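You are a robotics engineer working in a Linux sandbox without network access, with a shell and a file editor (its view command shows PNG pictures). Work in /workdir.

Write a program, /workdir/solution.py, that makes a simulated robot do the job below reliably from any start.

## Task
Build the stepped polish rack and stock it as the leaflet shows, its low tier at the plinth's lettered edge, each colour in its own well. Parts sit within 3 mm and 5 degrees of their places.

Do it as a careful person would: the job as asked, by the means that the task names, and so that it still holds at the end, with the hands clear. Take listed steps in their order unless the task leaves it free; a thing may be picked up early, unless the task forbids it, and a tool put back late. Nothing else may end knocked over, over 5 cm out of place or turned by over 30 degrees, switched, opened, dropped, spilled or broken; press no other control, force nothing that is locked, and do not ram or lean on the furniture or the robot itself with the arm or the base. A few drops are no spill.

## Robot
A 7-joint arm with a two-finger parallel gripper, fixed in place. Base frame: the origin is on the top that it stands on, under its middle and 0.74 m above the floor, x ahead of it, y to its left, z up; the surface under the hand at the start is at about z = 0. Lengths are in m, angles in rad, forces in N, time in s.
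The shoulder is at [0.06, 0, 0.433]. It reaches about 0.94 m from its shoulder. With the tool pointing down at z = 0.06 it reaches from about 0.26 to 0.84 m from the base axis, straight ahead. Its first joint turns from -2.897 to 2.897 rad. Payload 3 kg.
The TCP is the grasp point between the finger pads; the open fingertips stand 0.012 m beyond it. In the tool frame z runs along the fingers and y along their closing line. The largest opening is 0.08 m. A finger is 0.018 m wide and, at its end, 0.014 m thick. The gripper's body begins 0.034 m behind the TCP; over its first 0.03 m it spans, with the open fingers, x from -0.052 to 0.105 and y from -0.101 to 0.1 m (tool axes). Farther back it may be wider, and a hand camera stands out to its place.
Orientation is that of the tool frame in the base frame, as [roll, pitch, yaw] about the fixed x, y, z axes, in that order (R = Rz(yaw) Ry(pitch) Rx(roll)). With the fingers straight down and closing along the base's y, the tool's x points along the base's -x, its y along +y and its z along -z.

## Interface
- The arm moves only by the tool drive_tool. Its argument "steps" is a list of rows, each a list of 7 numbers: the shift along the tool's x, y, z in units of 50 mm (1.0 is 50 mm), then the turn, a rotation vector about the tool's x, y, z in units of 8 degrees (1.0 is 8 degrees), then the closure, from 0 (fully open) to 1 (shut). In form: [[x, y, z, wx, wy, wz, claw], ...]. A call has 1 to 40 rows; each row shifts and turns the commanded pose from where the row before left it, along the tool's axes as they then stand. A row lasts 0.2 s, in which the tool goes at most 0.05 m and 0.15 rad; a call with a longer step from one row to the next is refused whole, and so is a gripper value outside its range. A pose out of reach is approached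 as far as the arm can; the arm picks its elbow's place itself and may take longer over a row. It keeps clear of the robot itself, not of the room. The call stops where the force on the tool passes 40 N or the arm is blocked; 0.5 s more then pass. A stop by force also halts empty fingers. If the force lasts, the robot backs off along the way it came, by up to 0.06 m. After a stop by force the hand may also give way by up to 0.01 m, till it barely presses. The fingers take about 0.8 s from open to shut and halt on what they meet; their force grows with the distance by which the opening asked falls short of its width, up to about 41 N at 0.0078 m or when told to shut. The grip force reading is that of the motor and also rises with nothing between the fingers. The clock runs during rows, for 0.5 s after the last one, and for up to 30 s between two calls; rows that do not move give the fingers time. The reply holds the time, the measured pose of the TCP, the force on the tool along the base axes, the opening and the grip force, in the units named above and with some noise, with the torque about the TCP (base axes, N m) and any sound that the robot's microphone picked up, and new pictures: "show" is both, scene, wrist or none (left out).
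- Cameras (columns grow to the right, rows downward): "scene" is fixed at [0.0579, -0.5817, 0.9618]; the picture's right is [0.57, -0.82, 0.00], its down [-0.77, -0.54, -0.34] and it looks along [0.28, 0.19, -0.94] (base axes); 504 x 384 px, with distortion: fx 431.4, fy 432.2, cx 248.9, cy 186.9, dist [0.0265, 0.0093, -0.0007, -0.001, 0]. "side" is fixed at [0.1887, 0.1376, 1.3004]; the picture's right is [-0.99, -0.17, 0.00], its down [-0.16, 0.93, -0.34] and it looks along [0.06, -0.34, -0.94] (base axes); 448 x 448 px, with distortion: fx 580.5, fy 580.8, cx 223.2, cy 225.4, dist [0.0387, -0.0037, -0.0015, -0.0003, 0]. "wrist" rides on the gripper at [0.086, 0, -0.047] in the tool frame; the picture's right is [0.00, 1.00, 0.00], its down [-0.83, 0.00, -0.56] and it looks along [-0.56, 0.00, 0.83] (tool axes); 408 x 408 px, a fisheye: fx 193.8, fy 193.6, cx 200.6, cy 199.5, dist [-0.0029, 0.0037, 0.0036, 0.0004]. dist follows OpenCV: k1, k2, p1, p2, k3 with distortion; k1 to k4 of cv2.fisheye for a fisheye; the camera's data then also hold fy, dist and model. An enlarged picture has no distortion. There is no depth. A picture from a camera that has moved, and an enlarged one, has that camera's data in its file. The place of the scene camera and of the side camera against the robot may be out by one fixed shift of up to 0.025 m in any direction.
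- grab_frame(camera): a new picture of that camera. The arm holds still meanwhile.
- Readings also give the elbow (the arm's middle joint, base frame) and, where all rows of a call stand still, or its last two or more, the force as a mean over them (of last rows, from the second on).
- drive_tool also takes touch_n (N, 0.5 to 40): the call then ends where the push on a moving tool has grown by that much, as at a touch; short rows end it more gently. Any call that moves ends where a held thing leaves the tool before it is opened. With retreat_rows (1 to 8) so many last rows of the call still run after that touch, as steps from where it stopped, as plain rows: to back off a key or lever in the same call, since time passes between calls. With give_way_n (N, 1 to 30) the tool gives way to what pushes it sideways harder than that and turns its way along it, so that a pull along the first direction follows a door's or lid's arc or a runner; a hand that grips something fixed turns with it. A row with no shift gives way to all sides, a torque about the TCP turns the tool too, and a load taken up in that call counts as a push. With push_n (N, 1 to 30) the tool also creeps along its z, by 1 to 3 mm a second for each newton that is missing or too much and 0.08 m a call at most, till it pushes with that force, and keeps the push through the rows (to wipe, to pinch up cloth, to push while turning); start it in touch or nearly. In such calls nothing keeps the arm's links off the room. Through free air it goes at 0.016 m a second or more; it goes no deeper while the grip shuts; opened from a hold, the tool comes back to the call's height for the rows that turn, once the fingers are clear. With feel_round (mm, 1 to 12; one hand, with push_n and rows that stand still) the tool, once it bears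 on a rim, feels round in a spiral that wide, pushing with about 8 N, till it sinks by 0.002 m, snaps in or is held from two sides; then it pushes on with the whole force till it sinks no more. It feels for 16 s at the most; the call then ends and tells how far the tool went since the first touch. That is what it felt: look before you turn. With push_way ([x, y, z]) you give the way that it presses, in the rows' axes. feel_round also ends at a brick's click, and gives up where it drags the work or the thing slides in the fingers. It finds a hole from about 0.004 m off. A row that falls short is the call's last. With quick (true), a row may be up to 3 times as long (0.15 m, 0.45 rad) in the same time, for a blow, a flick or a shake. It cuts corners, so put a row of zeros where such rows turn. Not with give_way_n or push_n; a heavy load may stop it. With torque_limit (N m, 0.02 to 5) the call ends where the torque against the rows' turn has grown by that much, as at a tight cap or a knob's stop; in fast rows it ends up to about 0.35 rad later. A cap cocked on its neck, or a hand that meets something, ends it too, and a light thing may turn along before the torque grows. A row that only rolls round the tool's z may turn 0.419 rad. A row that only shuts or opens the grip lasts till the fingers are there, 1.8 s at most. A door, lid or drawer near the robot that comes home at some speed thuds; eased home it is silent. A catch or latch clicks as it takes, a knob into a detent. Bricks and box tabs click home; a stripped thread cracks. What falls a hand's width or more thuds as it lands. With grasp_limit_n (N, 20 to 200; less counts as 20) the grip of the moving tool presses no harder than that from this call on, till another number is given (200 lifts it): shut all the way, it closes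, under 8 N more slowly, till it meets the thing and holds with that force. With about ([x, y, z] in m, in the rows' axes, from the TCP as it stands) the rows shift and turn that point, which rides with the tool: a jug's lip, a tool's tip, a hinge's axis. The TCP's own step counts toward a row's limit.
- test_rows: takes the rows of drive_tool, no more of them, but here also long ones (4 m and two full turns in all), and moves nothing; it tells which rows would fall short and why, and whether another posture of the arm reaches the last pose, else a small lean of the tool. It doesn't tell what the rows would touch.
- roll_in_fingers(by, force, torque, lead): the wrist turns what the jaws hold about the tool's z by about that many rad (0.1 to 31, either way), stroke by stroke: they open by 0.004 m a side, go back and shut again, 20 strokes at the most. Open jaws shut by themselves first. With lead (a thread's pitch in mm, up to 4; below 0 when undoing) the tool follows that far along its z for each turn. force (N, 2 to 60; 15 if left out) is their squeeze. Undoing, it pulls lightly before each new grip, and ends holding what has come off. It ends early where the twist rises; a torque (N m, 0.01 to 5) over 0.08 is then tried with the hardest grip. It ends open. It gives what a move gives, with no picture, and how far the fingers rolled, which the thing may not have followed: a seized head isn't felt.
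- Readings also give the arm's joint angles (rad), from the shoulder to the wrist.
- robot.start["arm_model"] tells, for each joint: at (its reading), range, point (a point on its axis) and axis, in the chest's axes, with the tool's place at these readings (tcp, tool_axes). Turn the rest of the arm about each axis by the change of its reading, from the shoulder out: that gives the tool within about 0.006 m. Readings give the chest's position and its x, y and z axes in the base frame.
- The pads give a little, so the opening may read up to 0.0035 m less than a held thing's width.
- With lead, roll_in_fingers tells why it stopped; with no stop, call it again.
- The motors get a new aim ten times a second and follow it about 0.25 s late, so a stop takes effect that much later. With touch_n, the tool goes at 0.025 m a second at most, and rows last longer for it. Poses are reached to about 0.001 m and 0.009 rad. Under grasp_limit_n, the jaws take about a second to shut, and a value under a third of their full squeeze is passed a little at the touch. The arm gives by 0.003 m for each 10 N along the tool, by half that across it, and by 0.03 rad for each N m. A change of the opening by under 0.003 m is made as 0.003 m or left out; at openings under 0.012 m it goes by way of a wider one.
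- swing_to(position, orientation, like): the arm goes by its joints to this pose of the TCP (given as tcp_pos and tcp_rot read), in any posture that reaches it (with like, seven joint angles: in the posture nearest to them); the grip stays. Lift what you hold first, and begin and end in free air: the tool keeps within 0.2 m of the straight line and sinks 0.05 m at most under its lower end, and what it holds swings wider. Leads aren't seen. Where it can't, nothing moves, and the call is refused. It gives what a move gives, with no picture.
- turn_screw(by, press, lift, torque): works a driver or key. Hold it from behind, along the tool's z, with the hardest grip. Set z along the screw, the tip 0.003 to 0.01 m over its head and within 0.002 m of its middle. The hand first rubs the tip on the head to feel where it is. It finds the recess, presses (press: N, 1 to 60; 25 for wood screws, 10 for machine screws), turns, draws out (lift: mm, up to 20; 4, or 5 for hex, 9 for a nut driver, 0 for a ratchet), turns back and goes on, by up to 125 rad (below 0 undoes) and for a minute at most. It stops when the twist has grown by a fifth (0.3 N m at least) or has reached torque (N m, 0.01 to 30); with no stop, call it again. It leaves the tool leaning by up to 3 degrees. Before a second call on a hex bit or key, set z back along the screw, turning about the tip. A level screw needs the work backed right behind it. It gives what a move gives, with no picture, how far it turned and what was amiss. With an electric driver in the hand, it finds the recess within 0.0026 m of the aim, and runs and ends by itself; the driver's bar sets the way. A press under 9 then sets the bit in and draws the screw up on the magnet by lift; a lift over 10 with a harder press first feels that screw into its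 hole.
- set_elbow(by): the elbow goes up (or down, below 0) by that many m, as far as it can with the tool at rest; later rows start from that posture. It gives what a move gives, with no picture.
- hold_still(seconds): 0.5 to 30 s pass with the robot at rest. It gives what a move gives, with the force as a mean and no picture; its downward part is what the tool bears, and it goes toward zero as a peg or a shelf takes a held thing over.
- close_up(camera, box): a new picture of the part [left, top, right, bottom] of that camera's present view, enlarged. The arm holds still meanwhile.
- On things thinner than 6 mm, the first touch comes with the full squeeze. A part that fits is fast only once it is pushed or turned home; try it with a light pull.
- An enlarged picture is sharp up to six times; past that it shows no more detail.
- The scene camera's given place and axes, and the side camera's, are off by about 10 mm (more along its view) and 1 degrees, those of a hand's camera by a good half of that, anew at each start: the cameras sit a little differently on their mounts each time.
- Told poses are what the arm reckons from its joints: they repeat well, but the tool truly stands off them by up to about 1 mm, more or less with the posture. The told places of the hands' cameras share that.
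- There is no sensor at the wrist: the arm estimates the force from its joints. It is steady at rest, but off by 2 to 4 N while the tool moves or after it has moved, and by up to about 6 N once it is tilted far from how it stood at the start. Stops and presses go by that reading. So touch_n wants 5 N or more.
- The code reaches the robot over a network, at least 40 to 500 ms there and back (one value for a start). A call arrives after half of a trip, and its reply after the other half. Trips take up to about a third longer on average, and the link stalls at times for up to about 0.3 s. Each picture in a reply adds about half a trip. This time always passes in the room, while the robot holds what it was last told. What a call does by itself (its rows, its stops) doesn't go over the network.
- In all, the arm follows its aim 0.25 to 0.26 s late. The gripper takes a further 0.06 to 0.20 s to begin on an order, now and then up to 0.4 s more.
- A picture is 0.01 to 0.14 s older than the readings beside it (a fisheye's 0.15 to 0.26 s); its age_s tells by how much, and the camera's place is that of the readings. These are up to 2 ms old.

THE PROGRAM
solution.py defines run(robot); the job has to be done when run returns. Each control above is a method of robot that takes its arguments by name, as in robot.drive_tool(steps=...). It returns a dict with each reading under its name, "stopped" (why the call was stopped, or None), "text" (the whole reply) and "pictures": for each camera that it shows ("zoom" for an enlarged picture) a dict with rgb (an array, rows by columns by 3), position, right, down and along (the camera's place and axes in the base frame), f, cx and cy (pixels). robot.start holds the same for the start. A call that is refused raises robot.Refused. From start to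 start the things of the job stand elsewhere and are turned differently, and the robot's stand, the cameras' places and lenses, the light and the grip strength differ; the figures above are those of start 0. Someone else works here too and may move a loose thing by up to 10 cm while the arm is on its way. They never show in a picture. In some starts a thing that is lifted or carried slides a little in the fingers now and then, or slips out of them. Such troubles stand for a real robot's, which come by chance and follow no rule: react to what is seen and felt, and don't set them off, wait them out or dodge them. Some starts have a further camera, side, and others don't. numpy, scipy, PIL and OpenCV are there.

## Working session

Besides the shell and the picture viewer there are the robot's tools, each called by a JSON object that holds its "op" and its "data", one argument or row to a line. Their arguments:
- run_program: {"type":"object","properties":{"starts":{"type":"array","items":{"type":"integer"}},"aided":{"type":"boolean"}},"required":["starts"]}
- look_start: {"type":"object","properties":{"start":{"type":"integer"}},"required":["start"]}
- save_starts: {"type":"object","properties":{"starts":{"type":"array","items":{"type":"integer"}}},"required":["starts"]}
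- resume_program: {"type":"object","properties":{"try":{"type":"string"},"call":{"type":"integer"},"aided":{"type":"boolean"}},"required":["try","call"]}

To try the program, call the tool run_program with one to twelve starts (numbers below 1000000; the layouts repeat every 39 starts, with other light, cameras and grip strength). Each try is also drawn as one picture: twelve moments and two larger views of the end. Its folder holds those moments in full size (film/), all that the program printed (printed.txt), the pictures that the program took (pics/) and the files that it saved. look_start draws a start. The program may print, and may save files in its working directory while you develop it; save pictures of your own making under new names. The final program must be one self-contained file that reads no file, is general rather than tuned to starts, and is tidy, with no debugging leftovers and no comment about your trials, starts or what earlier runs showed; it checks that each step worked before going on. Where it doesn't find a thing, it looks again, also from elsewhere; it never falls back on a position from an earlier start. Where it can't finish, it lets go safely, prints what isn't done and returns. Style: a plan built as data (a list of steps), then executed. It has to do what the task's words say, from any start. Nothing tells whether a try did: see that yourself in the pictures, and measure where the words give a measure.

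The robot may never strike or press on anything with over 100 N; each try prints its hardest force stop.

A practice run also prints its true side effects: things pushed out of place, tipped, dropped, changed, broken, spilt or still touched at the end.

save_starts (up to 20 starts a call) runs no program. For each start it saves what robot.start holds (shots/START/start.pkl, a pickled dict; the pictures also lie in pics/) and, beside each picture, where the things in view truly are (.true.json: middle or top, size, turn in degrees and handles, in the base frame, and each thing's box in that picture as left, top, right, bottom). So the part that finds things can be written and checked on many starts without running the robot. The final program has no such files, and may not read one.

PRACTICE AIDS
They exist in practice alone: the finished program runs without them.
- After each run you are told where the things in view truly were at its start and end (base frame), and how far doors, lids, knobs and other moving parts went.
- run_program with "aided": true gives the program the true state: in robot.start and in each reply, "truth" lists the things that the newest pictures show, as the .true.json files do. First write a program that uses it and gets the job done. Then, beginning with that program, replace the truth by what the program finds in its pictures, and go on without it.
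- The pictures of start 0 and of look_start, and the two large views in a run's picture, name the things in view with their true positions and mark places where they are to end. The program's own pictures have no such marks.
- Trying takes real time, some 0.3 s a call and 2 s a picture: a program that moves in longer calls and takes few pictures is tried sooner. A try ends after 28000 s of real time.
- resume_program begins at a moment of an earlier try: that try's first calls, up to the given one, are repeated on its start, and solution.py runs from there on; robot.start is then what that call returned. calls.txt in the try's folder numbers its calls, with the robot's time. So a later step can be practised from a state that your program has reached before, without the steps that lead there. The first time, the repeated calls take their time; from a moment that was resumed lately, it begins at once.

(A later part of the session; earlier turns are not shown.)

```bash
cd /workdir; cat src/c_* src/d_*
```

```text
# ---------------------------------------------------------------- pictures

MOUNT = shift(0.0858, 0, -0.0474) @ np.array(
    [[0, -0.8271, -0.5620, 0], [1, 0, 0, 0], [0, -0.5620, 0.8271, 0], [0, 0, 0, 1]])


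def hand_outline(opening):
    """Boxes in the tool's axes that hide things from the hand camera."""
    boxes = [box((-0.04, 0.0185), (-0.11, 0.11), (-0.1, -0.034))]
    for sign in (1, -1):
        inner = opening / 2 - 0.002
        boxes.append(box((-0.011, 0.011), (sign * inner, sign * (inner + 0.018)), (-0.012, 0.014)))
        boxes.append(box((-0.012, 0.012), (sign * (inner + 0.002), sign * (inner + 0.024)), (-0.022, -0.006)))
        boxes.append(box((-0.013, 0.013), (sign * (inner + 0.002), sign * (inner + 0.03)), (-0.05, -0.016)))
    return boxes


def clear_share(points, eye, boxes, slack=0.0):
    """What share of the way from eye to each point lies before any of the boxes."""
    boxes, way = np.array(boxes), points - eye
    way = np.where(np.abs(way) < 1e-9, 1e-9, way)[:, None]
    low, high = (boxes[:, 0] + slack - eye) / way, (boxes[:, 1] - slack - eye) / way
    enter, leave = np.minimum(low, high).max(2), np.maximum(low, high).min(2)
    return enter.min(1, initial=1.0, where=(enter < leave) & (leave > 0))


class View:
    """One picture of the hand camera; mount is the shared correction of that camera's told pose."""

    def __init__(self, picture, opening, mount):
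        axes = np.array([picture["right"], picture["down"], picture["along"]], float).T
        left, _, right = np.linalg.svd(axes)
        self.told = shift(*picture["position"])
        self.told[:3, :3] = left @ right
        self.tool = self.told @ inverse(MOUNT)
        self.mount = mount
        self.sag = np.eye(4)
        self.rgb = np.asarray(picture["rgb"])
        self.image = self.rgb.astype(np.float32)
        self.size = np.array(self.rgb.shape[1::-1])
        self.focal = np.array([picture["f"], picture.get("fy", picture["f"])], float)
        self.centre = np.array([picture["cx"], picture["cy"]], float) - 0.5
        self.bend = np.array(picture["dist"], float) if picture.get("model") == "fisheye" else None
        self.screens = [(self.tool, hand_outline(opening), 0.0)]
        self.open = np.ones(self.rgb.shape[:2], np.uint8)

    @property
    def pose(self):
        return self.told @ self.sag @ self.mount.pose

    def _spread(self, angle):
        return 1 + np.polyval(np.r_[self.bend[::-1], 0], angle ** 2)

    def pixels(self, points):
        local = carry(inverse(self.pose), points)
        if self.bend is None:
            flat = local[..., :2] / np.maximum(local[..., 2:], 1e-6)
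        else:
            across = np.linalg.norm(local[..., :2], axis=-1, keepdims=True) + 1e-12
            angle = np.arctan2(across, local[..., 2:])
            flat = local[..., :2] / across * angle * self._spread(np.minimum(angle, 1.3))
        return flat * self.focal + self.centre

    def rays(self, pixels):
        """Unit directions in the camera's axes."""
        flat = (np.asarray(pixels, float) - self.centre) / self.focal
        if self.bend is None:
            return unit(np.concatenate([flat, np.ones_like(flat[..., :1])], -1))
        spread = np.linalg.norm(flat, axis=-1, keepdims=True) + 1e-12
        angle = spread
        for _ in range(5):
            angle = spread / self._spread(angle)
        return np.concatenate([flat / spread * np.sin(angle), np.cos(angle)], -1)

    def framed(self, pixels, border=3):
        inside = ((pixels > border) & (pixels < self.size - 1 - border)).all(-1)
        if self.bend is not None:
            inside &= np.linalg.norm(pixels - self.centre, axis=-1) < 0.515 * self.size[0] - border
        return inside

    def clear(self, points, bodies=()):
        """What share of the way to each point lies before the hand and the bodies."""
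        eye, shares = self.pose[:3, 3], 1.0
        for pose, boxes, slack in self.screens + [(b.pose, b.shape.screens, 0.5 * MM) for b in bodies]:
            back = inverse(pose)
            shares = np.minimum(shares, clear_share(carry(back, points), carry(back, eye), boxes, slack))
        return shares

    def sees(self, points, bodies=()):
        """Which points show in the picture."""
        pixels = self.pixels(points)
        seen = self.framed(pixels)
        seen[seen] = self.open[tuple(pixels[seen, ::-1].round().astype(int).T)]
        seen[seen] = self.clear(points[seen], bodies) == 1
        return seen

    def screened(self, pose, shape):
        """The same view without what lies behind or just beside a part at a pose."""
        view = copy.copy(self)
        view.screens = self.screens + [(pose, shape.solids, -1.5 * MM)]
        return view

    def unexplained(self, bodies):
        """The same view without the edges and the round portions of known bodies."""
        view, eye = copy.copy(self), self.pose[:3, 3]
        view.open = self.open.copy()
        for body in bodies:
            points, tangents = body.shape.edges(carry(inverse(body.pose), eye))[:2]
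            seen = self.sees(carry(body.pose, points), bodies)
            for along in (-0.8 * MM, 0, 0.8 * MM):
                centres = carry(body.pose, body.shape.samples[seen, :3] + along * tangents[seen])
                radii = (body.shape.samples[seen, 12] + 0.8 * MM) * self.focal[0] / np.linalg.norm(centres - eye, axis=1)
                for pixel, radius in zip(self.pixels(centres).round().astype(int).tolist(), radii):
                    cv2.circle(view.open, pixel, max(1, round(radius)), 0, -1)
        return view

    def colours(self, pixels):
        flat = pixels.reshape(-1, 2).astype(np.float32)
        padded = np.resize(flat, (-(-len(flat) // 512), 512, 2))
        found = cv2.remap(self.image, padded, None, cv2.INTER_LINEAR, borderMode=cv2.BORDER_REPLICATE)
        return found.reshape(-1, 3)[:len(flat)].reshape(*pixels.shape[:-1], 3)


# ---------------------------------------------------------------- fitting edges

@dataclass(eq=False)
class Body:
    shape: Shape
    pose: np.ndarray
    colour: str = ""
    support: float = 0.0
    evidence: float = 0.0
    views: tuple = ()
    astray: bool = False

    @property
    def place(self):
        return carry(self.pose, self.shape.middle)

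    @property
    def merit(self):
        """How clearly the views speak for the body: its support above that of chance, weighed by the evidence."""
        return (self.support - 0.3) * math.sqrt(self.evidence)

    @property
    def lean(self):
        return math.acos(np.clip(self.pose[2, 2], -1, 1))

    @property
    def holders(self):
        """The holder on its tray that a loose part of this kind stands in, if it is upright."""
        return [Body(self.shape.holder, self.pose)] if self.shape.holder and self.pose[2, 2] > 0.99 and not self.astray else []


@dataclass(eq=False)
class Freedom:
    """Bodies that move as one about a frame, and how far (six deviations in its axes) they may."""
    bodies: list
    frame: np.ndarray
    spread: np.ndarray
    moved: np.ndarray = field(default_factory=lambda: np.zeros(6))


def trace(view, body, scene, reach):
    """Looks for the body's edges within reach (m) of where they should be in the view."""
    eye = view.pose[:3, 3]
    points, tangents, bright, weight, tinted = body.shape.edges(carry(inverse(body.pose), eye))
    points, tangents, bright = carry(body.pose, points), tangents @ body.pose[:3, :3].T, bright @ body.pose[:3, :3].T
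    sight = unit(points - eye)
    keep = view.sees(points, scene) & (np.abs(dot(sight, tangents)) < 0.985) & (weight > 0)
    if keep.sum() < 3:
        return None
    points, tangents, bright, weight, tinted, sight = (a[keep] for a in (points, tangents, bright, weight, tinted, sight))
    at = view.pixels(points)
    along = unit(view.pixels(points + 0.1 * MM * tangents) - at)
    across = along[:, ::-1] * (1, -1)
    scale = np.abs(dot(view.pixels(points + 0.1 * MM * unit(np.cross(sight, tangents))) - at, across)) / (0.1 * MM)
    polarity = np.sign(dot(view.pixels(points + 0.1 * MM * bright) - at, across))
    window = np.clip(reach * scale, 1.5, 30)
    steps = np.arange(-math.ceil(window.max()) - 4, math.ceil(window.max()) + 4.1, 0.5)
    spots = at[:, None] + steps[:, None] * across[:, None]
    stride = np.clip(0.5 * MM * scale, 0.6, 2.5)[:, None, None] * along[:, None]
    profile = sum(view.colours(spots + k * stride) for k in (-1, 0, 1)) / 3
    slope = 2 * ndimage.gaussian_filter1d(profile, 1.8, axis=1, order=1, mode="nearest")
    middle = np.abs(steps) <= 3
    slope /= profile[:, middle].mean((1, 2))[:, None, None] + 15
    tint = np.linalg.norm(slope - slope.mean(2, keepdims=True), axis=2)
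    light = slope.mean(2) * polarity[:, None]
    strength = np.where(polarity[:, None] != 0, light, np.hypot(slope.mean(2), 1.5 * tint))
    strength = np.where(tinted[:, None], np.hypot(0.25 * slope.mean(2), 2 * tint), strength)
    peaks = (strength >= np.roll(strength, 1, 1)) & (strength > np.roll(strength, -1, 1))
    peaks &= (np.abs(steps) <= window[:, None]) & view.framed(spots, 1)
    merit = peaks * np.maximum(strength, 0) ** 0.7 * np.exp(-0.7 * (steps / window[:, None]) ** 2)
    rows, best = np.arange(len(points)), np.clip(merit.argmax(1), 1, len(steps) - 2)
    before, top, after = (strength[rows, best + k] for k in (-1, 0, 1))
    found = steps[best] + 0.25 * (before - after) / np.minimum(before - 2 * top + after, -1e-9)
    clear = np.clip((top - 0.012) / 0.05, 0, 1) * (merit.max(1) > 0)
    found = np.where(clear > 0, found, 0.0)
    planes = unit(np.cross(view.rays(at + found[:, None] * across) @ view.pose[:3, :3].T, tangents))
    return dict(points=points, planes=planes, miss=dot(planes, points - eye), scale=scale,
                weight=weight, clear=clear, at=at, found=at + found[:, None] * across, keep=keep)


def _lever(edges, frame):
    """How the misses change as the points make a small motion in the axes of frame."""
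    moment = np.cross(edges["points"] - frame[:3, 3], edges["planes"])
    return np.c_[edges["planes"] @ frame[:3, :3], moment @ frame[:3, :3]]


def fit(freedoms, views, scene=(), reaches=(4, 2.5, 1.5, 1, 0.7), mount=None):
    """Moves the bodies till their edges lie on those in the views; with mount, calibrates the camera too."""
    moving = [b for f in freedoms for b in f.bodies]
    scene = moving + [b for b in scene if b not in moving]
    stations = []
    if mount is not None:
        for view in views:
            if not any(gap(view.told, group[0].told)[0] < MM for group in stations):
                stations.append([v for v in views if gap(view.told, v.told)[0] < MM])
    size = 6 * (len(freedoms) + (len(stations) + 1 if mount is not None else 0))
    for reach in np.array(reaches) * MM:
        traced = [(i, b, v, trace(v, b, scene, reach)) for i, f in enumerate(freedoms) for b in f.bodies for v in views]
        traced = [t for t in traced if t[3] is not None]
        if not traced:
            break
        levers = []
        for i, _, view, edges in traced:
            lever = np.zeros((len(edges["miss"]), size))
            lever[:, 6 * i:6 * i + 6] = _lever(edges, freedoms[i].frame)
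            if mount is not None:
                k = len(freedoms) + next(k for k, group in enumerate(stations) if view in group)
                lever[:, 6 * k:6 * k + 6] = lever[:, -6:] = -_lever(edges, view.pose)
            levers.append(lever)
        lever = np.vstack(levers)
        miss, scale, weight, clear = (np.concatenate([t[3][key] for t in traced]) for key in ("miss", "scale", "weight", "clear"))
        noise = np.hypot(0.3 / scale, 0.06 * MM)
        spread, moved = [f.spread for f in freedoms], [f.moved for f in freedoms]
        if mount is not None:
            spread += [STATION_SPREAD] * len(stations) + [MOUNT_SPREAD]
            moved += [offset(np.eye(4), group[0].sag) for group in stations] + [offset(np.eye(4), mount.pose)]
        stiffness, moved = np.concatenate(spread) ** -2.0, np.concatenate(moved)
        step = np.zeros(size)
        for tolerance in (0.7, 0.45, 0.3, 0.2, 0.2):
            width = np.maximum(tolerance * reach, 1.5 * noise)
            trust = 0.15 * weight * clear / noise ** 2 / (1 + ((miss + lever @ step) / width) ** 2) ** 2
            weighted = lever.T * trust
            step = -np.linalg.solve(weighted @ lever + np.diag(stiffness), weighted @ miss + stiffness * moved)
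        steps = step.reshape(-1, 6)
        for freedom, six in zip(freedoms, steps):
            motion = freedom.frame @ nudge(six) @ np.linalg.inv(freedom.frame)
            freedom.frame, freedom.moved = motion @ freedom.frame, freedom.moved + six
            for body in freedom.bodies:
                body.pose = motion @ body.pose
        if mount is not None:
            mount.pose = mount.pose @ nudge(steps[-1])
            for group, six in zip(stations, steps[len(freedoms):]):
                for view in group:
                    view.sag = view.sag @ nudge(six)
    for body in moving:
        judge(body, views, scene)


def judge(body, views, scene):
    """Notes on the body how many edge samples should show, and the share of them that do."""
    hits = total = 0.0
    for view in views:
        edges = trace(view, body, scene, 1.5 * MM)
        if edges is not None:
            close = np.abs(edges["miss"]) < np.maximum(0.5 * MM, 0.7 / edges["scale"])
            hits += np.sum(edges["weight"] * close * (edges["clear"] > 0.15))
            total += np.sum(edges["weight"])
    body.support, body.evidence = hits / (total + 3), total


def spread(shifts, turns):
    """Six deviations from shifts in mm and turns in degrees."""
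    return np.r_[np.broadcast_to(shifts, 3) * MM, np.broadcast_to(turns, 3) * DEG]


STATION_SPREAD = spread(0.4, 0.06)
MOUNT_SPREAD = spread((5, 5, 9), 0.6)


def wide(views):
    """The whole pictures among the views."""
    return [view for view in views if view.bend is not None]


# ---------------------------------------------------------------- finding things

# Tones by hue and its leeway (degrees), range of saturation, and range of log brightness against a tier's white.
TONES = {"red": (31, 11, (0.5, 9), (-9, 9)), "orange": (55, 8, (0.58, 9), (-9, 9)), "yellow": (83, 9, (0.46, 9), (-9, 9)),
         "green": (157, 22, (0.25, 9), (-9, 9)), "teal": (-154, 18, (0.28, 9), (-9, 9)), "blue": (-108, 15, (0.47, 9), (-9, 9)),
         "purple": (-59, 18, (0.28, 9), (-9, 9)), "pink": (3, 18, (0.17, 0.5), (-0.85, 9)), "black": (0, 999, (-9, 0.25), (-9, -1.2)),
         "wood": (68, 14, (0.22, 9), (-9, 9)), "brass": (75, 14, (0.2, 9), (-0.9, 9)), "white": (0, 999, (-9, 0.17), (-0.6, 9))}
CELL = 2.5 * MM
THIRDS = np.full((1, 3), 1 / 3)


def tone_of(rgb, name):
    """How well colours, with white at one, match a tone: from 0 to 1."""
    def within(value, limits, softness):
        return np.clip(0.5 + np.minimum(value - limits[0], limits[1] - value) / softness, 0, 1)

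    hue, leeway, saturation, brightness = TONES[name]
    red, green, blue = np.moveaxis(np.log(rgb + 0.03), -1, 0)
    a, b = (red - green) / math.sqrt(2), (red + green - 2 * blue) / math.sqrt(6)
    return (within(wrap(np.arctan2(b, a) - hue * DEG) / DEG, (-leeway, leeway), 8) * within(np.hypot(a, b), saturation, 0.14)
            * within((red + green + blue) / 3, brightness, 0.35))


def glint(view):
    """Where a whole picture shows something narrow that is yellower than its surroundings, as brass is even on wood."""
    red, green, blue = np.moveaxis(np.log(cv2.GaussianBlur(view.image, (0, 0), 1.0) + 14), -1, 0)
    yellow = cv2.morphologyEx(green - blue - 0.3 * (red - green), cv2.MORPH_TOPHAT, cv2.getStructuringElement(cv2.MORPH_ELLIPSE, (13, 13)))
    return cv2.dilate(np.clip(yellow / 0.2 - 0.3, 0, 1) * view.open, np.ones((3, 3)))


class Chart:
    """Views laid over one another on level planes, in a square of cells round a centre, with a margin to it.
    A place may be hidden by known bodies in some of the views without loss."""

    def __init__(self, views, centre, reach, white, margin=0.14, known=()):
        self.views, self.white = views, np.float32(white)
        self.count, self.margin = int(2 * reach / CELL), int(margin / CELL)
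        self.corner = np.asarray(centre[:2]) - reach
        self.layers, self.tones = {}, {}
        self.masks, self.pictures = [], [np.dstack([view.rgb, np.uint8(255 * glint(view))]) for view in views]
        for view in views:
            pixels = np.stack(np.meshgrid(*(np.arange(0.5, side, 2) for side in view.size)), -1)
            far = carry(view.pose, 2 * view.rays(pixels.reshape(-1, 2)))
            shown = view.framed(pixels) & (view.clear(far) == 1).reshape(pixels.shape[:2])
            maps = [ndimage.binary_erosion(shown, iterations=2, border_value=1), 2 * view.clear(far, known).reshape(shown.shape)]
            self.masks.append(np.dstack([cv2.resize(np.float32(part), tuple(view.size)) for part in maps] + [view.open]))

    def layer(self, z):
        """The views' colours and shares at this height, and the mean maps of their edges."""
        if z not in self.layers:
            steps = np.arange(-self.margin, self.count + self.margin) * CELL
            points = np.stack(np.meshgrid(self.corner[0] + steps, self.corner[1] + steps, [z], indexing="ij"), -1)[:, :, 0]
            colours, shares, edges, whole = [], [], 0, 0
            for view, mask, picture in zip(self.views, self.masks, self.pictures):
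                pixels = view.pixels(points).astype(np.float32)
                sight = view.pose[:3, 3] - points
                sharpness = np.clip(view.focal[0] * CELL * sight[..., 2] / dot(sight, sight), 0, 1.5).astype(np.float32)
                shown, depth, fresh = cv2.split(cv2.remap(mask, pixels, None, cv2.INTER_LINEAR))
                whole = whole + shown * sharpness ** 2
                shares.append(shown * sharpness ** 2 * (dot(sight, sight) < (depth + 0.006) ** 2))
                smooth = cv2.GaussianBlur(picture, (0, 0), max(0.3, 0.3 * view.focal[0] * CELL / max(sight[0, 0, 2], 0.05)))
                colours.append(cv2.remap(smooth, pixels, None, cv2.INTER_LINEAR))
                gx, gy = np.gradient(cv2.GaussianBlur(np.log(colours[-1][..., :3] / self.white + 0.1), (0, 0), 0.6), axis=(0, 1))
                lx, ly, xx, yy, xy = (cv2.transform(part, THIRDS) for part in (gx, gy, gx * gx, gy * gy, gx * gy))
                size, energy = np.sqrt(lx * lx + ly * ly + 0.1 ** 2), xx + yy + 0.05 ** 2
                edges = edges + shares[-1] * fresh * np.array([lx / size, ly / size, (xx - yy) / energy, 2 * xy / energy])
            total = np.maximum(sum(shares), 0.6 * whole) + 0.1
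            self.layers[z] = colours, [(share / total).astype(np.float16) for share in shares], edges / total
        return self.layers[z]

    def tone(self, z, name):
        if (z, name) not in self.tones:
            colours, shares, _ = self.layer(z)
            matches = [c[..., 3] / np.float32(255) if name == "glint" else tone_of(c[..., :3] / self.white, name) for c in colours]
            self.tones[z, name] = sum(share * match for share, match in zip(shares, matches)).astype(np.float32)
        return self.tones[z, name]

    def sweep(self, shape, rest, colour, count):
        """The count likeliest poses of a shape that rests in this way, with their scores."""
        def height(point):
            return round((point[2] + TRAY_FLOOR / 2) / 0.004) * 0.004

        above = carry(inverse(rest), EZ * 10)
        points, tangents, bright, weight, _ = shape.edges(above)
        steepest = 0.1 if np.abs(rest[2, :3]).max() > 0.999 else 0.85
        keep = np.flatnonzero((np.abs(tangents @ rest[2, :3]) < steepest) & (weight > 0) & (clear_share(points, above, shape.screens, 0.5 * MM) == 1))
        keep = keep[::max(1, len(keep) // 50)]
        worth = (0.3 if shape is BOTTLE else 0.6 if shape.patches else 1.0) * weight[keep] / weight[keep].sum()
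        points, spin_flat = carry(rest, points[keep]), rest[0, :3] + 1j * rest[1, :3]
        terms = []
        for point, along, lit, w in zip(points, tangents[keep] @ spin_flat, bright[keep] @ spin_flat, worth):
            maps, across = self.layer(height(point))[2], 1j * along / abs(along)
            pair, phase, power = (maps[:2], across * np.sign((lit / across).real), 1) if lit else (maps[2:], across ** 2, 2)
            terms += [(point, pair[0], w * phase, power), (point, pair[1], -1j * w * phase, power)]
        for point, tone, w in shape.patches:
            point = carry(rest, point)
            terms.append((point, self.tone(height(np.maximum(point, 0)), colour if tone == "polish" else tone), w, 0))
        points, charts, phases, powers = zip(*terms)
        spots, phases, powers = np.array(points) @ (1, 1j, 0) / CELL, np.array(phases), np.array(powers)
        radius = np.linalg.norm(carry(rest, shape.corners)[:, :2], axis=1).max()
        yaws = [0.0] if radius < 0.02 else np.linspace(0, 2 * math.pi, int(2 * math.pi * radius / 0.006), endpoint=False)
        best, best_yaw = np.zeros((2, self.count, self.count), np.float32)
        for yaw in yaws:
            spun = np.round(spots * np.exp(1j * yaw)) + self.margin * (1 + 1j)
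            cells = np.clip([spun.real, spun.imag], 0, 2 * self.margin).astype(int).T.tolist()
            score = np.zeros_like(best)
            for (i, j), chart, w in zip(cells, charts, (phases * np.exp(1j * yaw * powers)).real.tolist()):
                cv2.scaleAdd(chart[i:i + self.count, j:j + self.count], w, score, score)
            best_yaw[score > best] = yaw
            best = np.maximum(best, score)
        peaks = np.argwhere((best == cv2.dilate(best, np.ones((13, 13)))) & (best > 0.1))
        peaks = sorted(map(tuple, peaks), key=lambda peak: -best[peak])[:count]
        return [(level(*(self.corner + np.array(peak) * CELL), 0, best_yaw[peak]) @ rest, float(best[peak])) for peak in peaks]


def upright(body, shifts, turns):
    """Lets a body move about the upright axes through its middle."""
    return Freedom([body], shift(*body.place), spread(shifts, turns))


def overlap(body, others):
    """Whether so much of a body lies within others that it cannot be a thing of its own."""
    points = carry(body.pose, body.shape.samples[::3, :3])
    balls = np.c_[points, np.zeros(len(points))][:, None]
    fellows = [b for b in others if b.shape is body.shape]
    return any(np.mean(Solids([(b.pose, b.shape.solids) for b in group]).gap_to_balls(balls) < near) > share
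               for group, near, share in ((others, 3 * MM, 0.5), (fellows, MM, 0.3)))


def colour_share(bottle, views, scene, white):
    """How much of what shows of a bottle's belly has its colour."""
    points = carry(bottle.pose, np.vstack([circle(0.0105, z, 12) for z in (0.012, 0.026)]))
    screens = [b for b in scene if b is not bottle] + [Body(Shape("cap", BOTTLE.screens[1::2]), bottle.pose)]
    shown = np.vstack([view.colours(view.pixels(points))[view.sees(points, screens)] for view in views])
    return tone_of(shown / white, bottle.colour).sum() / (len(shown) + 1)
```

```bash
cd /workdir; cat src/e_* src/f_*
```

```text
# ---------------------------------------------------------------- the arm's geometry

SHOULDER = np.array([0.06, 0.0, 0.433])
UPPER_ARM = np.array([0.0825, 0.0, 0.316])
FOREARM = np.array([-0.0825, 0.0, 0.384])
WRIST_TO_TCP = np.array([-0.088, 0.0, 0.207])
JOINT_RANGE = np.array([[-2.862, 2.862], [-1.728, 1.728], [-2.862, 2.862], [0.105, 3.037],
                        [-2.862, 2.862], [-0.576, 3.124], [-3.648, 2.077]])
HEADROOM, HEADROOM_FROM = 0.68, 0.34

# Balls that cover the links: the joint they follow, their place from the shoulder, elbow or wrist, their radius.
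LINK_BALLS = [(1, 0, 0.055, 0, 0.07), (1, 0, -0.055, 0, 0.07), (1, 0, 0, 0.1, 0.07), (2, 0, 0, 0.19, 0.065),
              (2, 0.04, 0.02, 0.26, 0.07), (3, 0, 0.05, 0, 0.065), (3, 0, -0.05, 0, 0.065), (3, -0.06, 0, 0.07, 0.07),
              (3, -0.0825, 0, 0.14, 0.06), (4, 0, 0.05, -0.17, 0.055), (4, 0, 0.08, -0.09, 0.045), (4, 0, 0.065, 0, 0.06),
              (5, 0, -0.01, 0, 0.056), (5, -0.088, 0, -0.03, 0.055), (5, -0.088, 0, 0.03, 0.052), (5, -0.088, 0, 0.075, 0.047),
              (6, -0.045, -0.045, 0.082, 0.034)]

# The robot keeps the balls of its wrist and of its hand out of those round its base.
WRIST_BALLS = slice(9, None)
HAND_BALLS = np.array([[0, y, -0.084, 0.035] for y in (-0.076, 0, 0.076)] + [[0.09, 0, -0.055, 0.01]])
BASE_BALLS = np.array([[0.05, 0, 0.11, 0.107], [0.069, 0, 0.205, 0.088], [0.06, 0, 0.28, 0.066], [0.06, 0, 0.385, 0.105],
                       [0.06, 0, 0.433, 0.12], [-0.02, 0, 0.14, 0.1]])


def spin(axis, angles):
    """Rotation matrices about y (1) or z (2) for an array of angles."""
    a, b = (2, 0) if axis == 1 else (0, 1)
    out = np.zeros(np.shape(angles) + (3, 3))
    out[..., axis, axis] = 1
    out[..., a, a] = out[..., b, b] = np.cos(angles)
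    out[..., b, a] = np.sin(angles)
    out[..., a, b] = -out[..., b, a]
    return out


def forward(joints):
    """For rows of joint angles: the tool's poses and the link balls (x, y, z, radius)."""
    joints = np.atleast_2d(joints)
    axes = list(itertools.accumulate((spin(2 - k % 2, joints[:, k]) for k in range(7)), np.matmul))
    elbow = SHOULDER + axes[2] @ UPPER_ARM
    wrist = elbow + axes[3] @ FOREARM
    origins = [SHOULDER] * 3 + [elbow, wrist, wrist, wrist + axes[5] @ (WRIST_TO_TCP * EX)]
    balls = np.zeros((len(joints), len(LINK_BALLS), 4))
    for k, (joint, *place, radius) in enumerate(LINK_BALLS):
        balls[:, k, :3], balls[:, k, 3] = origins[joint] + axes[joint] @ place, radius
    poses = np.tile(np.eye(4), (len(joints), 1, 1))
    poses[:, :3, :3], poses[:, :3, 3] = axes[6], wrist + axes[5] @ WRIST_TO_TCP
    return poses, balls


def postures(pose):
    """All the joint angles, finely sampled, that put the tool at the pose."""
    q7 = np.arange(*JOINT_RANGE[6], 0.008)
    hand = pose[:3, :3] @ spin(2, -q7)
    span = pose[:3, 3] - hand @ WRIST_TO_TCP - SHOULDER
    upper, lower = np.linalg.norm(UPPER_ARM), np.linalg.norm(FOREARM)
    crook = math.atan2(UPPER_ARM[0], UPPER_ARM[2]) - math.atan2(FOREARM[0], FOREARM[2])
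    found = []
    with np.errstate(invalid="ignore"):
        q4 = crook + np.arccos((dot(span, span) - upper ** 2 - lower ** 2) / (2 * upper * lower))
        in_forearm = spin(1, -q4) @ UPPER_ARM + FOREARM
        in_hand = np.einsum("nij,ni->nj", hand, span)
        opening = np.arccos(in_forearm[:, 2] / np.hypot(in_hand[:, 0], in_hand[:, 2]))
        for sign in (1, -1):
            q6 = wrap(sign * opening - np.arctan2(in_hand[:, 0], in_hand[:, 2]))
            rolled = np.einsum("nij,nj->ni", spin(1, q6), in_hand) * np.sign(in_forearm[:, :1])
            q5 = np.arctan2(-rolled[:, 1], rolled[:, 0])
            arm = hand @ spin(1, -q6) @ spin(2, -q5) @ spin(1, -q4)
            for flip in (1, -1):
                found.append(np.c_[np.arctan2(flip * arm[:, 1, 2], flip * arm[:, 0, 2]), flip * np.arccos(arm[:, 2, 2]),
                                   np.arctan2(flip * arm[:, 2, 1], -flip * arm[:, 2, 0]), q4, q5, q6, q7])
    found = np.vstack(found)
    return found[((found > JOINT_RANGE[:, 0] + 0.02) & (found < JOINT_RANGE[:, 1] - 0.02)).all(1)]


def strain(joints):
    """How awkward postures are: twisted upper arm or forearm, joints near their stops."""
    room = np.minimum(joints - JOINT_RANGE[:, 0], JOINT_RANGE[:, 1] - joints)
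    near_stops = np.maximum(0, 1 - room / np.array([0.4, 0.4, 0.4, 0.12, 0.4, 0.4, 0.3])) ** 2
    swivel = np.sin(joints[..., 1]) * np.sin(joints[..., 2])
    return 3 * near_stops.sum(-1) + 0.5 * joints[..., 2] ** 2 + 4 * swivel ** 2 + 0.15 * joints[..., 4] ** 2


def follow(joints, poses):
    """The postures that the arm passes through, from joints on, as its tool follows the poses; or None
    if it cannot, or only by whirling a joint."""
    passed = [joints]
    for pose in poses:
        length, angle = gap(forward(joints)[0][0], pose)
        for _ in range(10):
            tools = forward(joints + 1e-5 * np.eye(8, 7, -1))[0]
            miss = offset(tools[0], pose)
            if np.abs(miss).max() < 0.001:
                break
            steps = inverse(tools[0]) @ tools[1:] * 1e5
            rates = np.c_[steps[:, :3, 3], steps[:, 2, 1], steps[:, 0, 2], steps[:, 1, 0]]
            for _ in range(2):
                wanted = joints + rates @ np.linalg.solve(rates.T @ rates + 1e-5 * np.eye(6), miss)
                rates[(wanted < JOINT_RANGE[:, 0]) | (wanted > JOINT_RANGE[:, 1])] = 0
            joints = np.clip(wanted, *JOINT_RANGE.T)
        else:
            return None
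        if np.abs(joints - passed[-1]).max() > 0.02 + 11 * length + 3 * angle:
            return None
        passed.append(joints)
    return np.array(passed)


def between(start, end, length=0.03, angle=0.15):
    """Poses at even steps along the straight way from start (left out) to end."""
    six = offset(start, end)
    count = max(1, math.ceil(np.linalg.norm(six[:3]) / length), math.ceil(np.linalg.norm(six[3:]) / angle))
    return [start @ nudge(six * (k + 1) / count) for k in range(count)]


def aim(place, azimuth, pitch=0.0, roll=0.0):
    """The tool pointing down with its camera towards azimuth; pitch above zero lifts the camera's side."""
    return level(*place, azimuth) @ turn(EX * math.pi) @ turn(EY * pitch) @ turn(EX * roll)


# ---------------------------------------------------------------- clearance

PALM = [box((-0.022, 0.022), (-0.088, 0.088), (-0.064, -0.034)), box((-0.024, 0.024), (-0.096, 0.096), (-0.064, -0.0365)),
        box((-0.026, 0.026), (-0.102, 0.102), (-0.064, -0.041)), box((-0.033, 0.033), (-0.104, 0.104), (-0.1, -0.058)), box((-0.053, 0), (-0.02, 0.02), (-0.1, -0.043)),
        box((0.072, 0.096), (-0.014, 0.014), (-0.06, -0.04)), box((0.08, 0.106), (-0.014, 0.014), (-0.075, -0.054)),
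        box((0.02, 0.09), (-0.009, 0.009), (-0.11, -0.06))]
STAND = [box((-0.2, 0.148), (-0.132, 0.217), (0.068, 0.101)), box((-0.13, 0.1), (-0.11, 0.15), (0, 0.07)),
         box((-0.195, -0.105), (0.115, 0.205), (0.1, 1.5))]
BALK_SIZE = np.array([0.012, 0.012, 0.02, 0.12, 0.12, 0.4])
COMPASS = circle(1, 0, 24)[:, :2]


def fingers(opening):
    return [box((-half, half), (sign * opening / 2, sign * (opening / 2 + thick)), along) for sign in (1, -1)
            for half, thick, along in ((0.008, 0.0142, (-0.006, 0.011)), (0.01, 0.02, (-0.018, -0.006)), (0.011, 0.027, (-0.034, -0.018)))]


def hand(opening, *loads):
    """The hand's solids in the tool's axes, with those of loads: pairs of a pose in these axes and boxes."""
    return Solids([(np.eye(4), PALM + fingers(opening)), *loads])


def fingertips(opening):
    return np.array(list(itertools.product((-0.009, 0.009), (-opening / 2 - 0.014, opening / 2 + 0.014), [0.012])))


PALM_CORNERS = Shape("palm", PALM).corners


class Room:
    """What the arm must keep clear of: things, its stand, the top, all that lies far from the known ground,
    and whatever hangs overhead along the wall behind the leaflet. Balks are tool poses that did not work out."""

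    def __init__(self, bodies, ground, balks):
        self.balks = balks
        self.things = Solids([(np.eye(4), STAND)] + [(b.pose, b.shape.solids) for b in bodies])
        self.bounds = np.maximum((np.array(ground)[:, :2] @ COMPASS.T).max(0) + 0.21, COMPASS @ SHOULDER[:2] + 0.25)
        self.eaves = COMPASS, COMPASS @ SHOULDER[:2] + HEADROOM_FROM
        for leaflet in (b for b in bodies if b.shape is LEAFLET):
            back = unit(leaflet.pose[:2, 1])[None]
            self.eaves = back, back @ leaflet.pose[:2, 3] - 0.1

    def hand_gap(self, solids, pose):
        corners = carry(pose, PALM_CORNERS)
        return min(self.things.gap_to(solids, pose), corners[:, 2].min() - TRAY_FLOOR,
                   (self.bounds - corners[:, :2] @ COMPASS.T).min())

    def arm_gaps(self, joints):
        """For rows of joint angles, the least gap of the links to anything."""
        poses, balls = forward(joints)
        centres, radii = balls[..., :3], balls[..., 3]
        overhead = np.maximum(HEADROOM - centres[..., 2], (self.eaves[1] - centres[..., :2] @ self.eaves[0].T).min(2)) - radii
        around = (self.bounds - centres[..., :2] @ COMPASS.T).min(2) - radii
        outer = np.hstack([balls[:, WRIST_BALLS], np.tile(HAND_BALLS, (len(poses), 1, 1))])
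        outer[:, -len(HAND_BALLS):, :3] = HAND_BALLS[:, :3] @ poses[:, :3, :3].transpose(0, 2, 1) + poses[:, None, :3, 3]
        to_base = np.linalg.norm(outer[:, :, None, :3] - BASE_BALLS[:, :3], axis=3) - outer[..., 3:] - BASE_BALLS[:, 3]
        return np.minimum.reduce([self.things.gap_to_balls(balls), to_base.min((1, 2)),
                                  np.minimum.reduce([overhead, around, centres[..., 2] - radii - TRAY_FLOOR]).min(1)])

    def gap_along(self, joints, solids):
        return min(self.arm_gaps(joints).min(), *(self.hand_gap(solids, pose) for pose in forward(joints)[0]))

    def posture(self, route, near=None):
        """The cost of the best posture from which the tool can follow a route, and the joints at the route's end."""
        def effort(joints):
            return strain(joints) + (0 if near is None else 0.08 * np.abs(joints - near).sum(-1))

        balked = 4 * sum(any(np.abs(offset(pose, balk) / BALK_SIZE).max() < 1 for pose in route) for balk in self.balks)
        options = postures(route[0])
        options = options[np.argsort(effort(options))][:360:6]
        best = math.inf, None
        if len(options):
            costs = effort(options) + crowding(self.arm_gaps(options))
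            poses = [pose for start, end in zip(route, route[1:]) for pose in between(start, end)]
            for index in np.argsort(costs)[:3]:
                passed = follow(options[index], poses) if costs[index] < best[0] - 0.5 else None
                cost = math.inf if passed is None else effort(passed).max() + crowding(self.arm_gaps(passed).min())
                if cost < best[0]:
                    best = float(cost), passed[-1]
        return best[0] + balked, best[1]


def crowding(gap, ample=0.02):
    """The cost of passing something with this gap."""
    return np.where(gap < MM, math.inf, 4 * np.maximum(0, 1 - gap / ample) ** 3)


# ---------------------------------------------------------------- commanding the robot

WIDEST = 0.08


class Trouble(Exception):
    """Something did not go as planned; the step that met it is tried again."""
    weight = 1


class Absence(Trouble):
    """A thing was not found in a thorough search."""
    weight = 3


class Impasse(Trouble):
    """There is no way to go on with a step as things stand."""
    weight = 6


class Hindrance(Trouble):
    """The arm did not get to where it was sent."""


class Arm:
    """The robot's controls in terms of poses, with its latest readings."""

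    def __init__(self, robot):
        self.robot = robot
        self.mount = Body(None, np.eye(4))
        self.claw = 0.0
        self.holding = None
        self._note(robot.start, None)

    def _note(self, reply, goal):
        self.pose = shift(*reply["tcp_pos"])
        self.pose[:3, :3] = Rotation.from_euler("xyz", reply["tcp_rot"]).as_matrix()
        self.joints = np.array(reply["joint angles"], float)
        self.opening = float(reply["gripper_width"])
        self.stopped = reply["stopped"]
        shortfall = np.max(np.array(gap(self.pose, goal)) / (1.5 * MM, 0.015)) if goal is not None else math.inf
        self.goal = self.pose if self.stopped or shortfall > 1 else goal
        if self.holding is not None and (self.opening < self.holding / 3 or "left the tool" in (self.stopped or "")):
            self.holding = None
            raise Trouble("the part slipped out of the fingers")
        if "blocked" in (self.stopped or "") or (goal is not None and not self.stopped and shortfall > 3):
            raise Hindrance(f"the arm falls short ({self.stopped or 'out of reach'})")
        return not self.stopped

    def swing(self, joints, pose=None, splits=2):
        """Goes by the joints to a posture: in halves if the robot finds no way there, and at last by rows."""
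        pose = forward(joints)[0][0] if pose is None else pose
        angles = Rotation.from_matrix(pose[:3, :3]).as_euler("xyz")
        try:
            reply = self.robot.swing_to(position=pose[:3, 3].tolist(), orientation=angles.tolist(), like=joints.tolist())
        except self.robot.Refused:
            if splits:
                self.swing((self.joints + joints) / 2, None, splits - 1)
                self.swing(joints, pose, splits - 1)
            else:
                self.move(*forward(np.linspace(self.joints, joints, 8)[1:-1])[0], pose)
        else:
            if not self._note(reply, pose):
                raise Hindrance(f"the arm was held up ({self.stopped})")

    def drive(self, *route, stride=0.025, **options):
        """Moves straight from pose to pose; tells whether the tool got through without a stop."""
        poses = [self.goal]
        for pose in route:
            if max(gap(poses[-1], pose)) > 0.02 * MM:
                poses += between(poses[-1], pose, stride, 4 * stride)
        rows = [offset(a, b) / np.repeat([0.05, 8 * DEG], 3) for a, b in zip(poses, poses[1:])]
        for first in range(0, len(rows), 40):
            steps = [row.tolist() + [self.claw] for row in rows[first:first + 40]]
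            if not self._note(self.robot.drive_tool(steps=steps, **options), poses[first + len(steps)]):
                return False
        return True

    def move(self, *route, **options):
        """Like drive, where a stop means trouble."""
        if not self.drive(*route, **options):
            raise Hindrance(f"the hand was held up ({self.stopped})")

    def set_fingers(self, opening):
        claw, self.holding = float(np.clip(1 - opening / WIDEST, 0, 1)), None
        if claw != self.claw:
            self.claw = claw
            self._note(self.robot.drive_tool(steps=[[0.0] * 6 + [claw]]), self.goal)

    def look(self, points=(), field=0.07):
        """A whole picture, then enlarged ones that cover the points with fields about that wide."""
        self._note(self.robot.hold_still(seconds=0.5), self.goal)
        whole = View(self.robot.grab_frame(camera="wrist")["pictures"]["wrist"], self.opening, self.mount)
        return [whole] + self.zoom(whole, points, field)

    def zoom(self, whole, points, field=0.07):
        views = []
        for point in points:
            pixel = whole.pixels(point)
            if whole.framed(pixel, 10) and not any(view.framed(view.pixels(point), 70) for view in views):
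                half = np.clip(whole.focal[0] * field / 2 / np.linalg.norm(point - whole.pose[:3, 3]), 30, 75)
                centre = np.clip(pixel, half, whole.size - half)
                reply = self.robot.close_up(camera="wrist", box=[int(v) for v in np.r_[centre - half, centre + half]])
                views.append(View(reply["pictures"]["zoom"], self.opening, self.mount))
        return views
```

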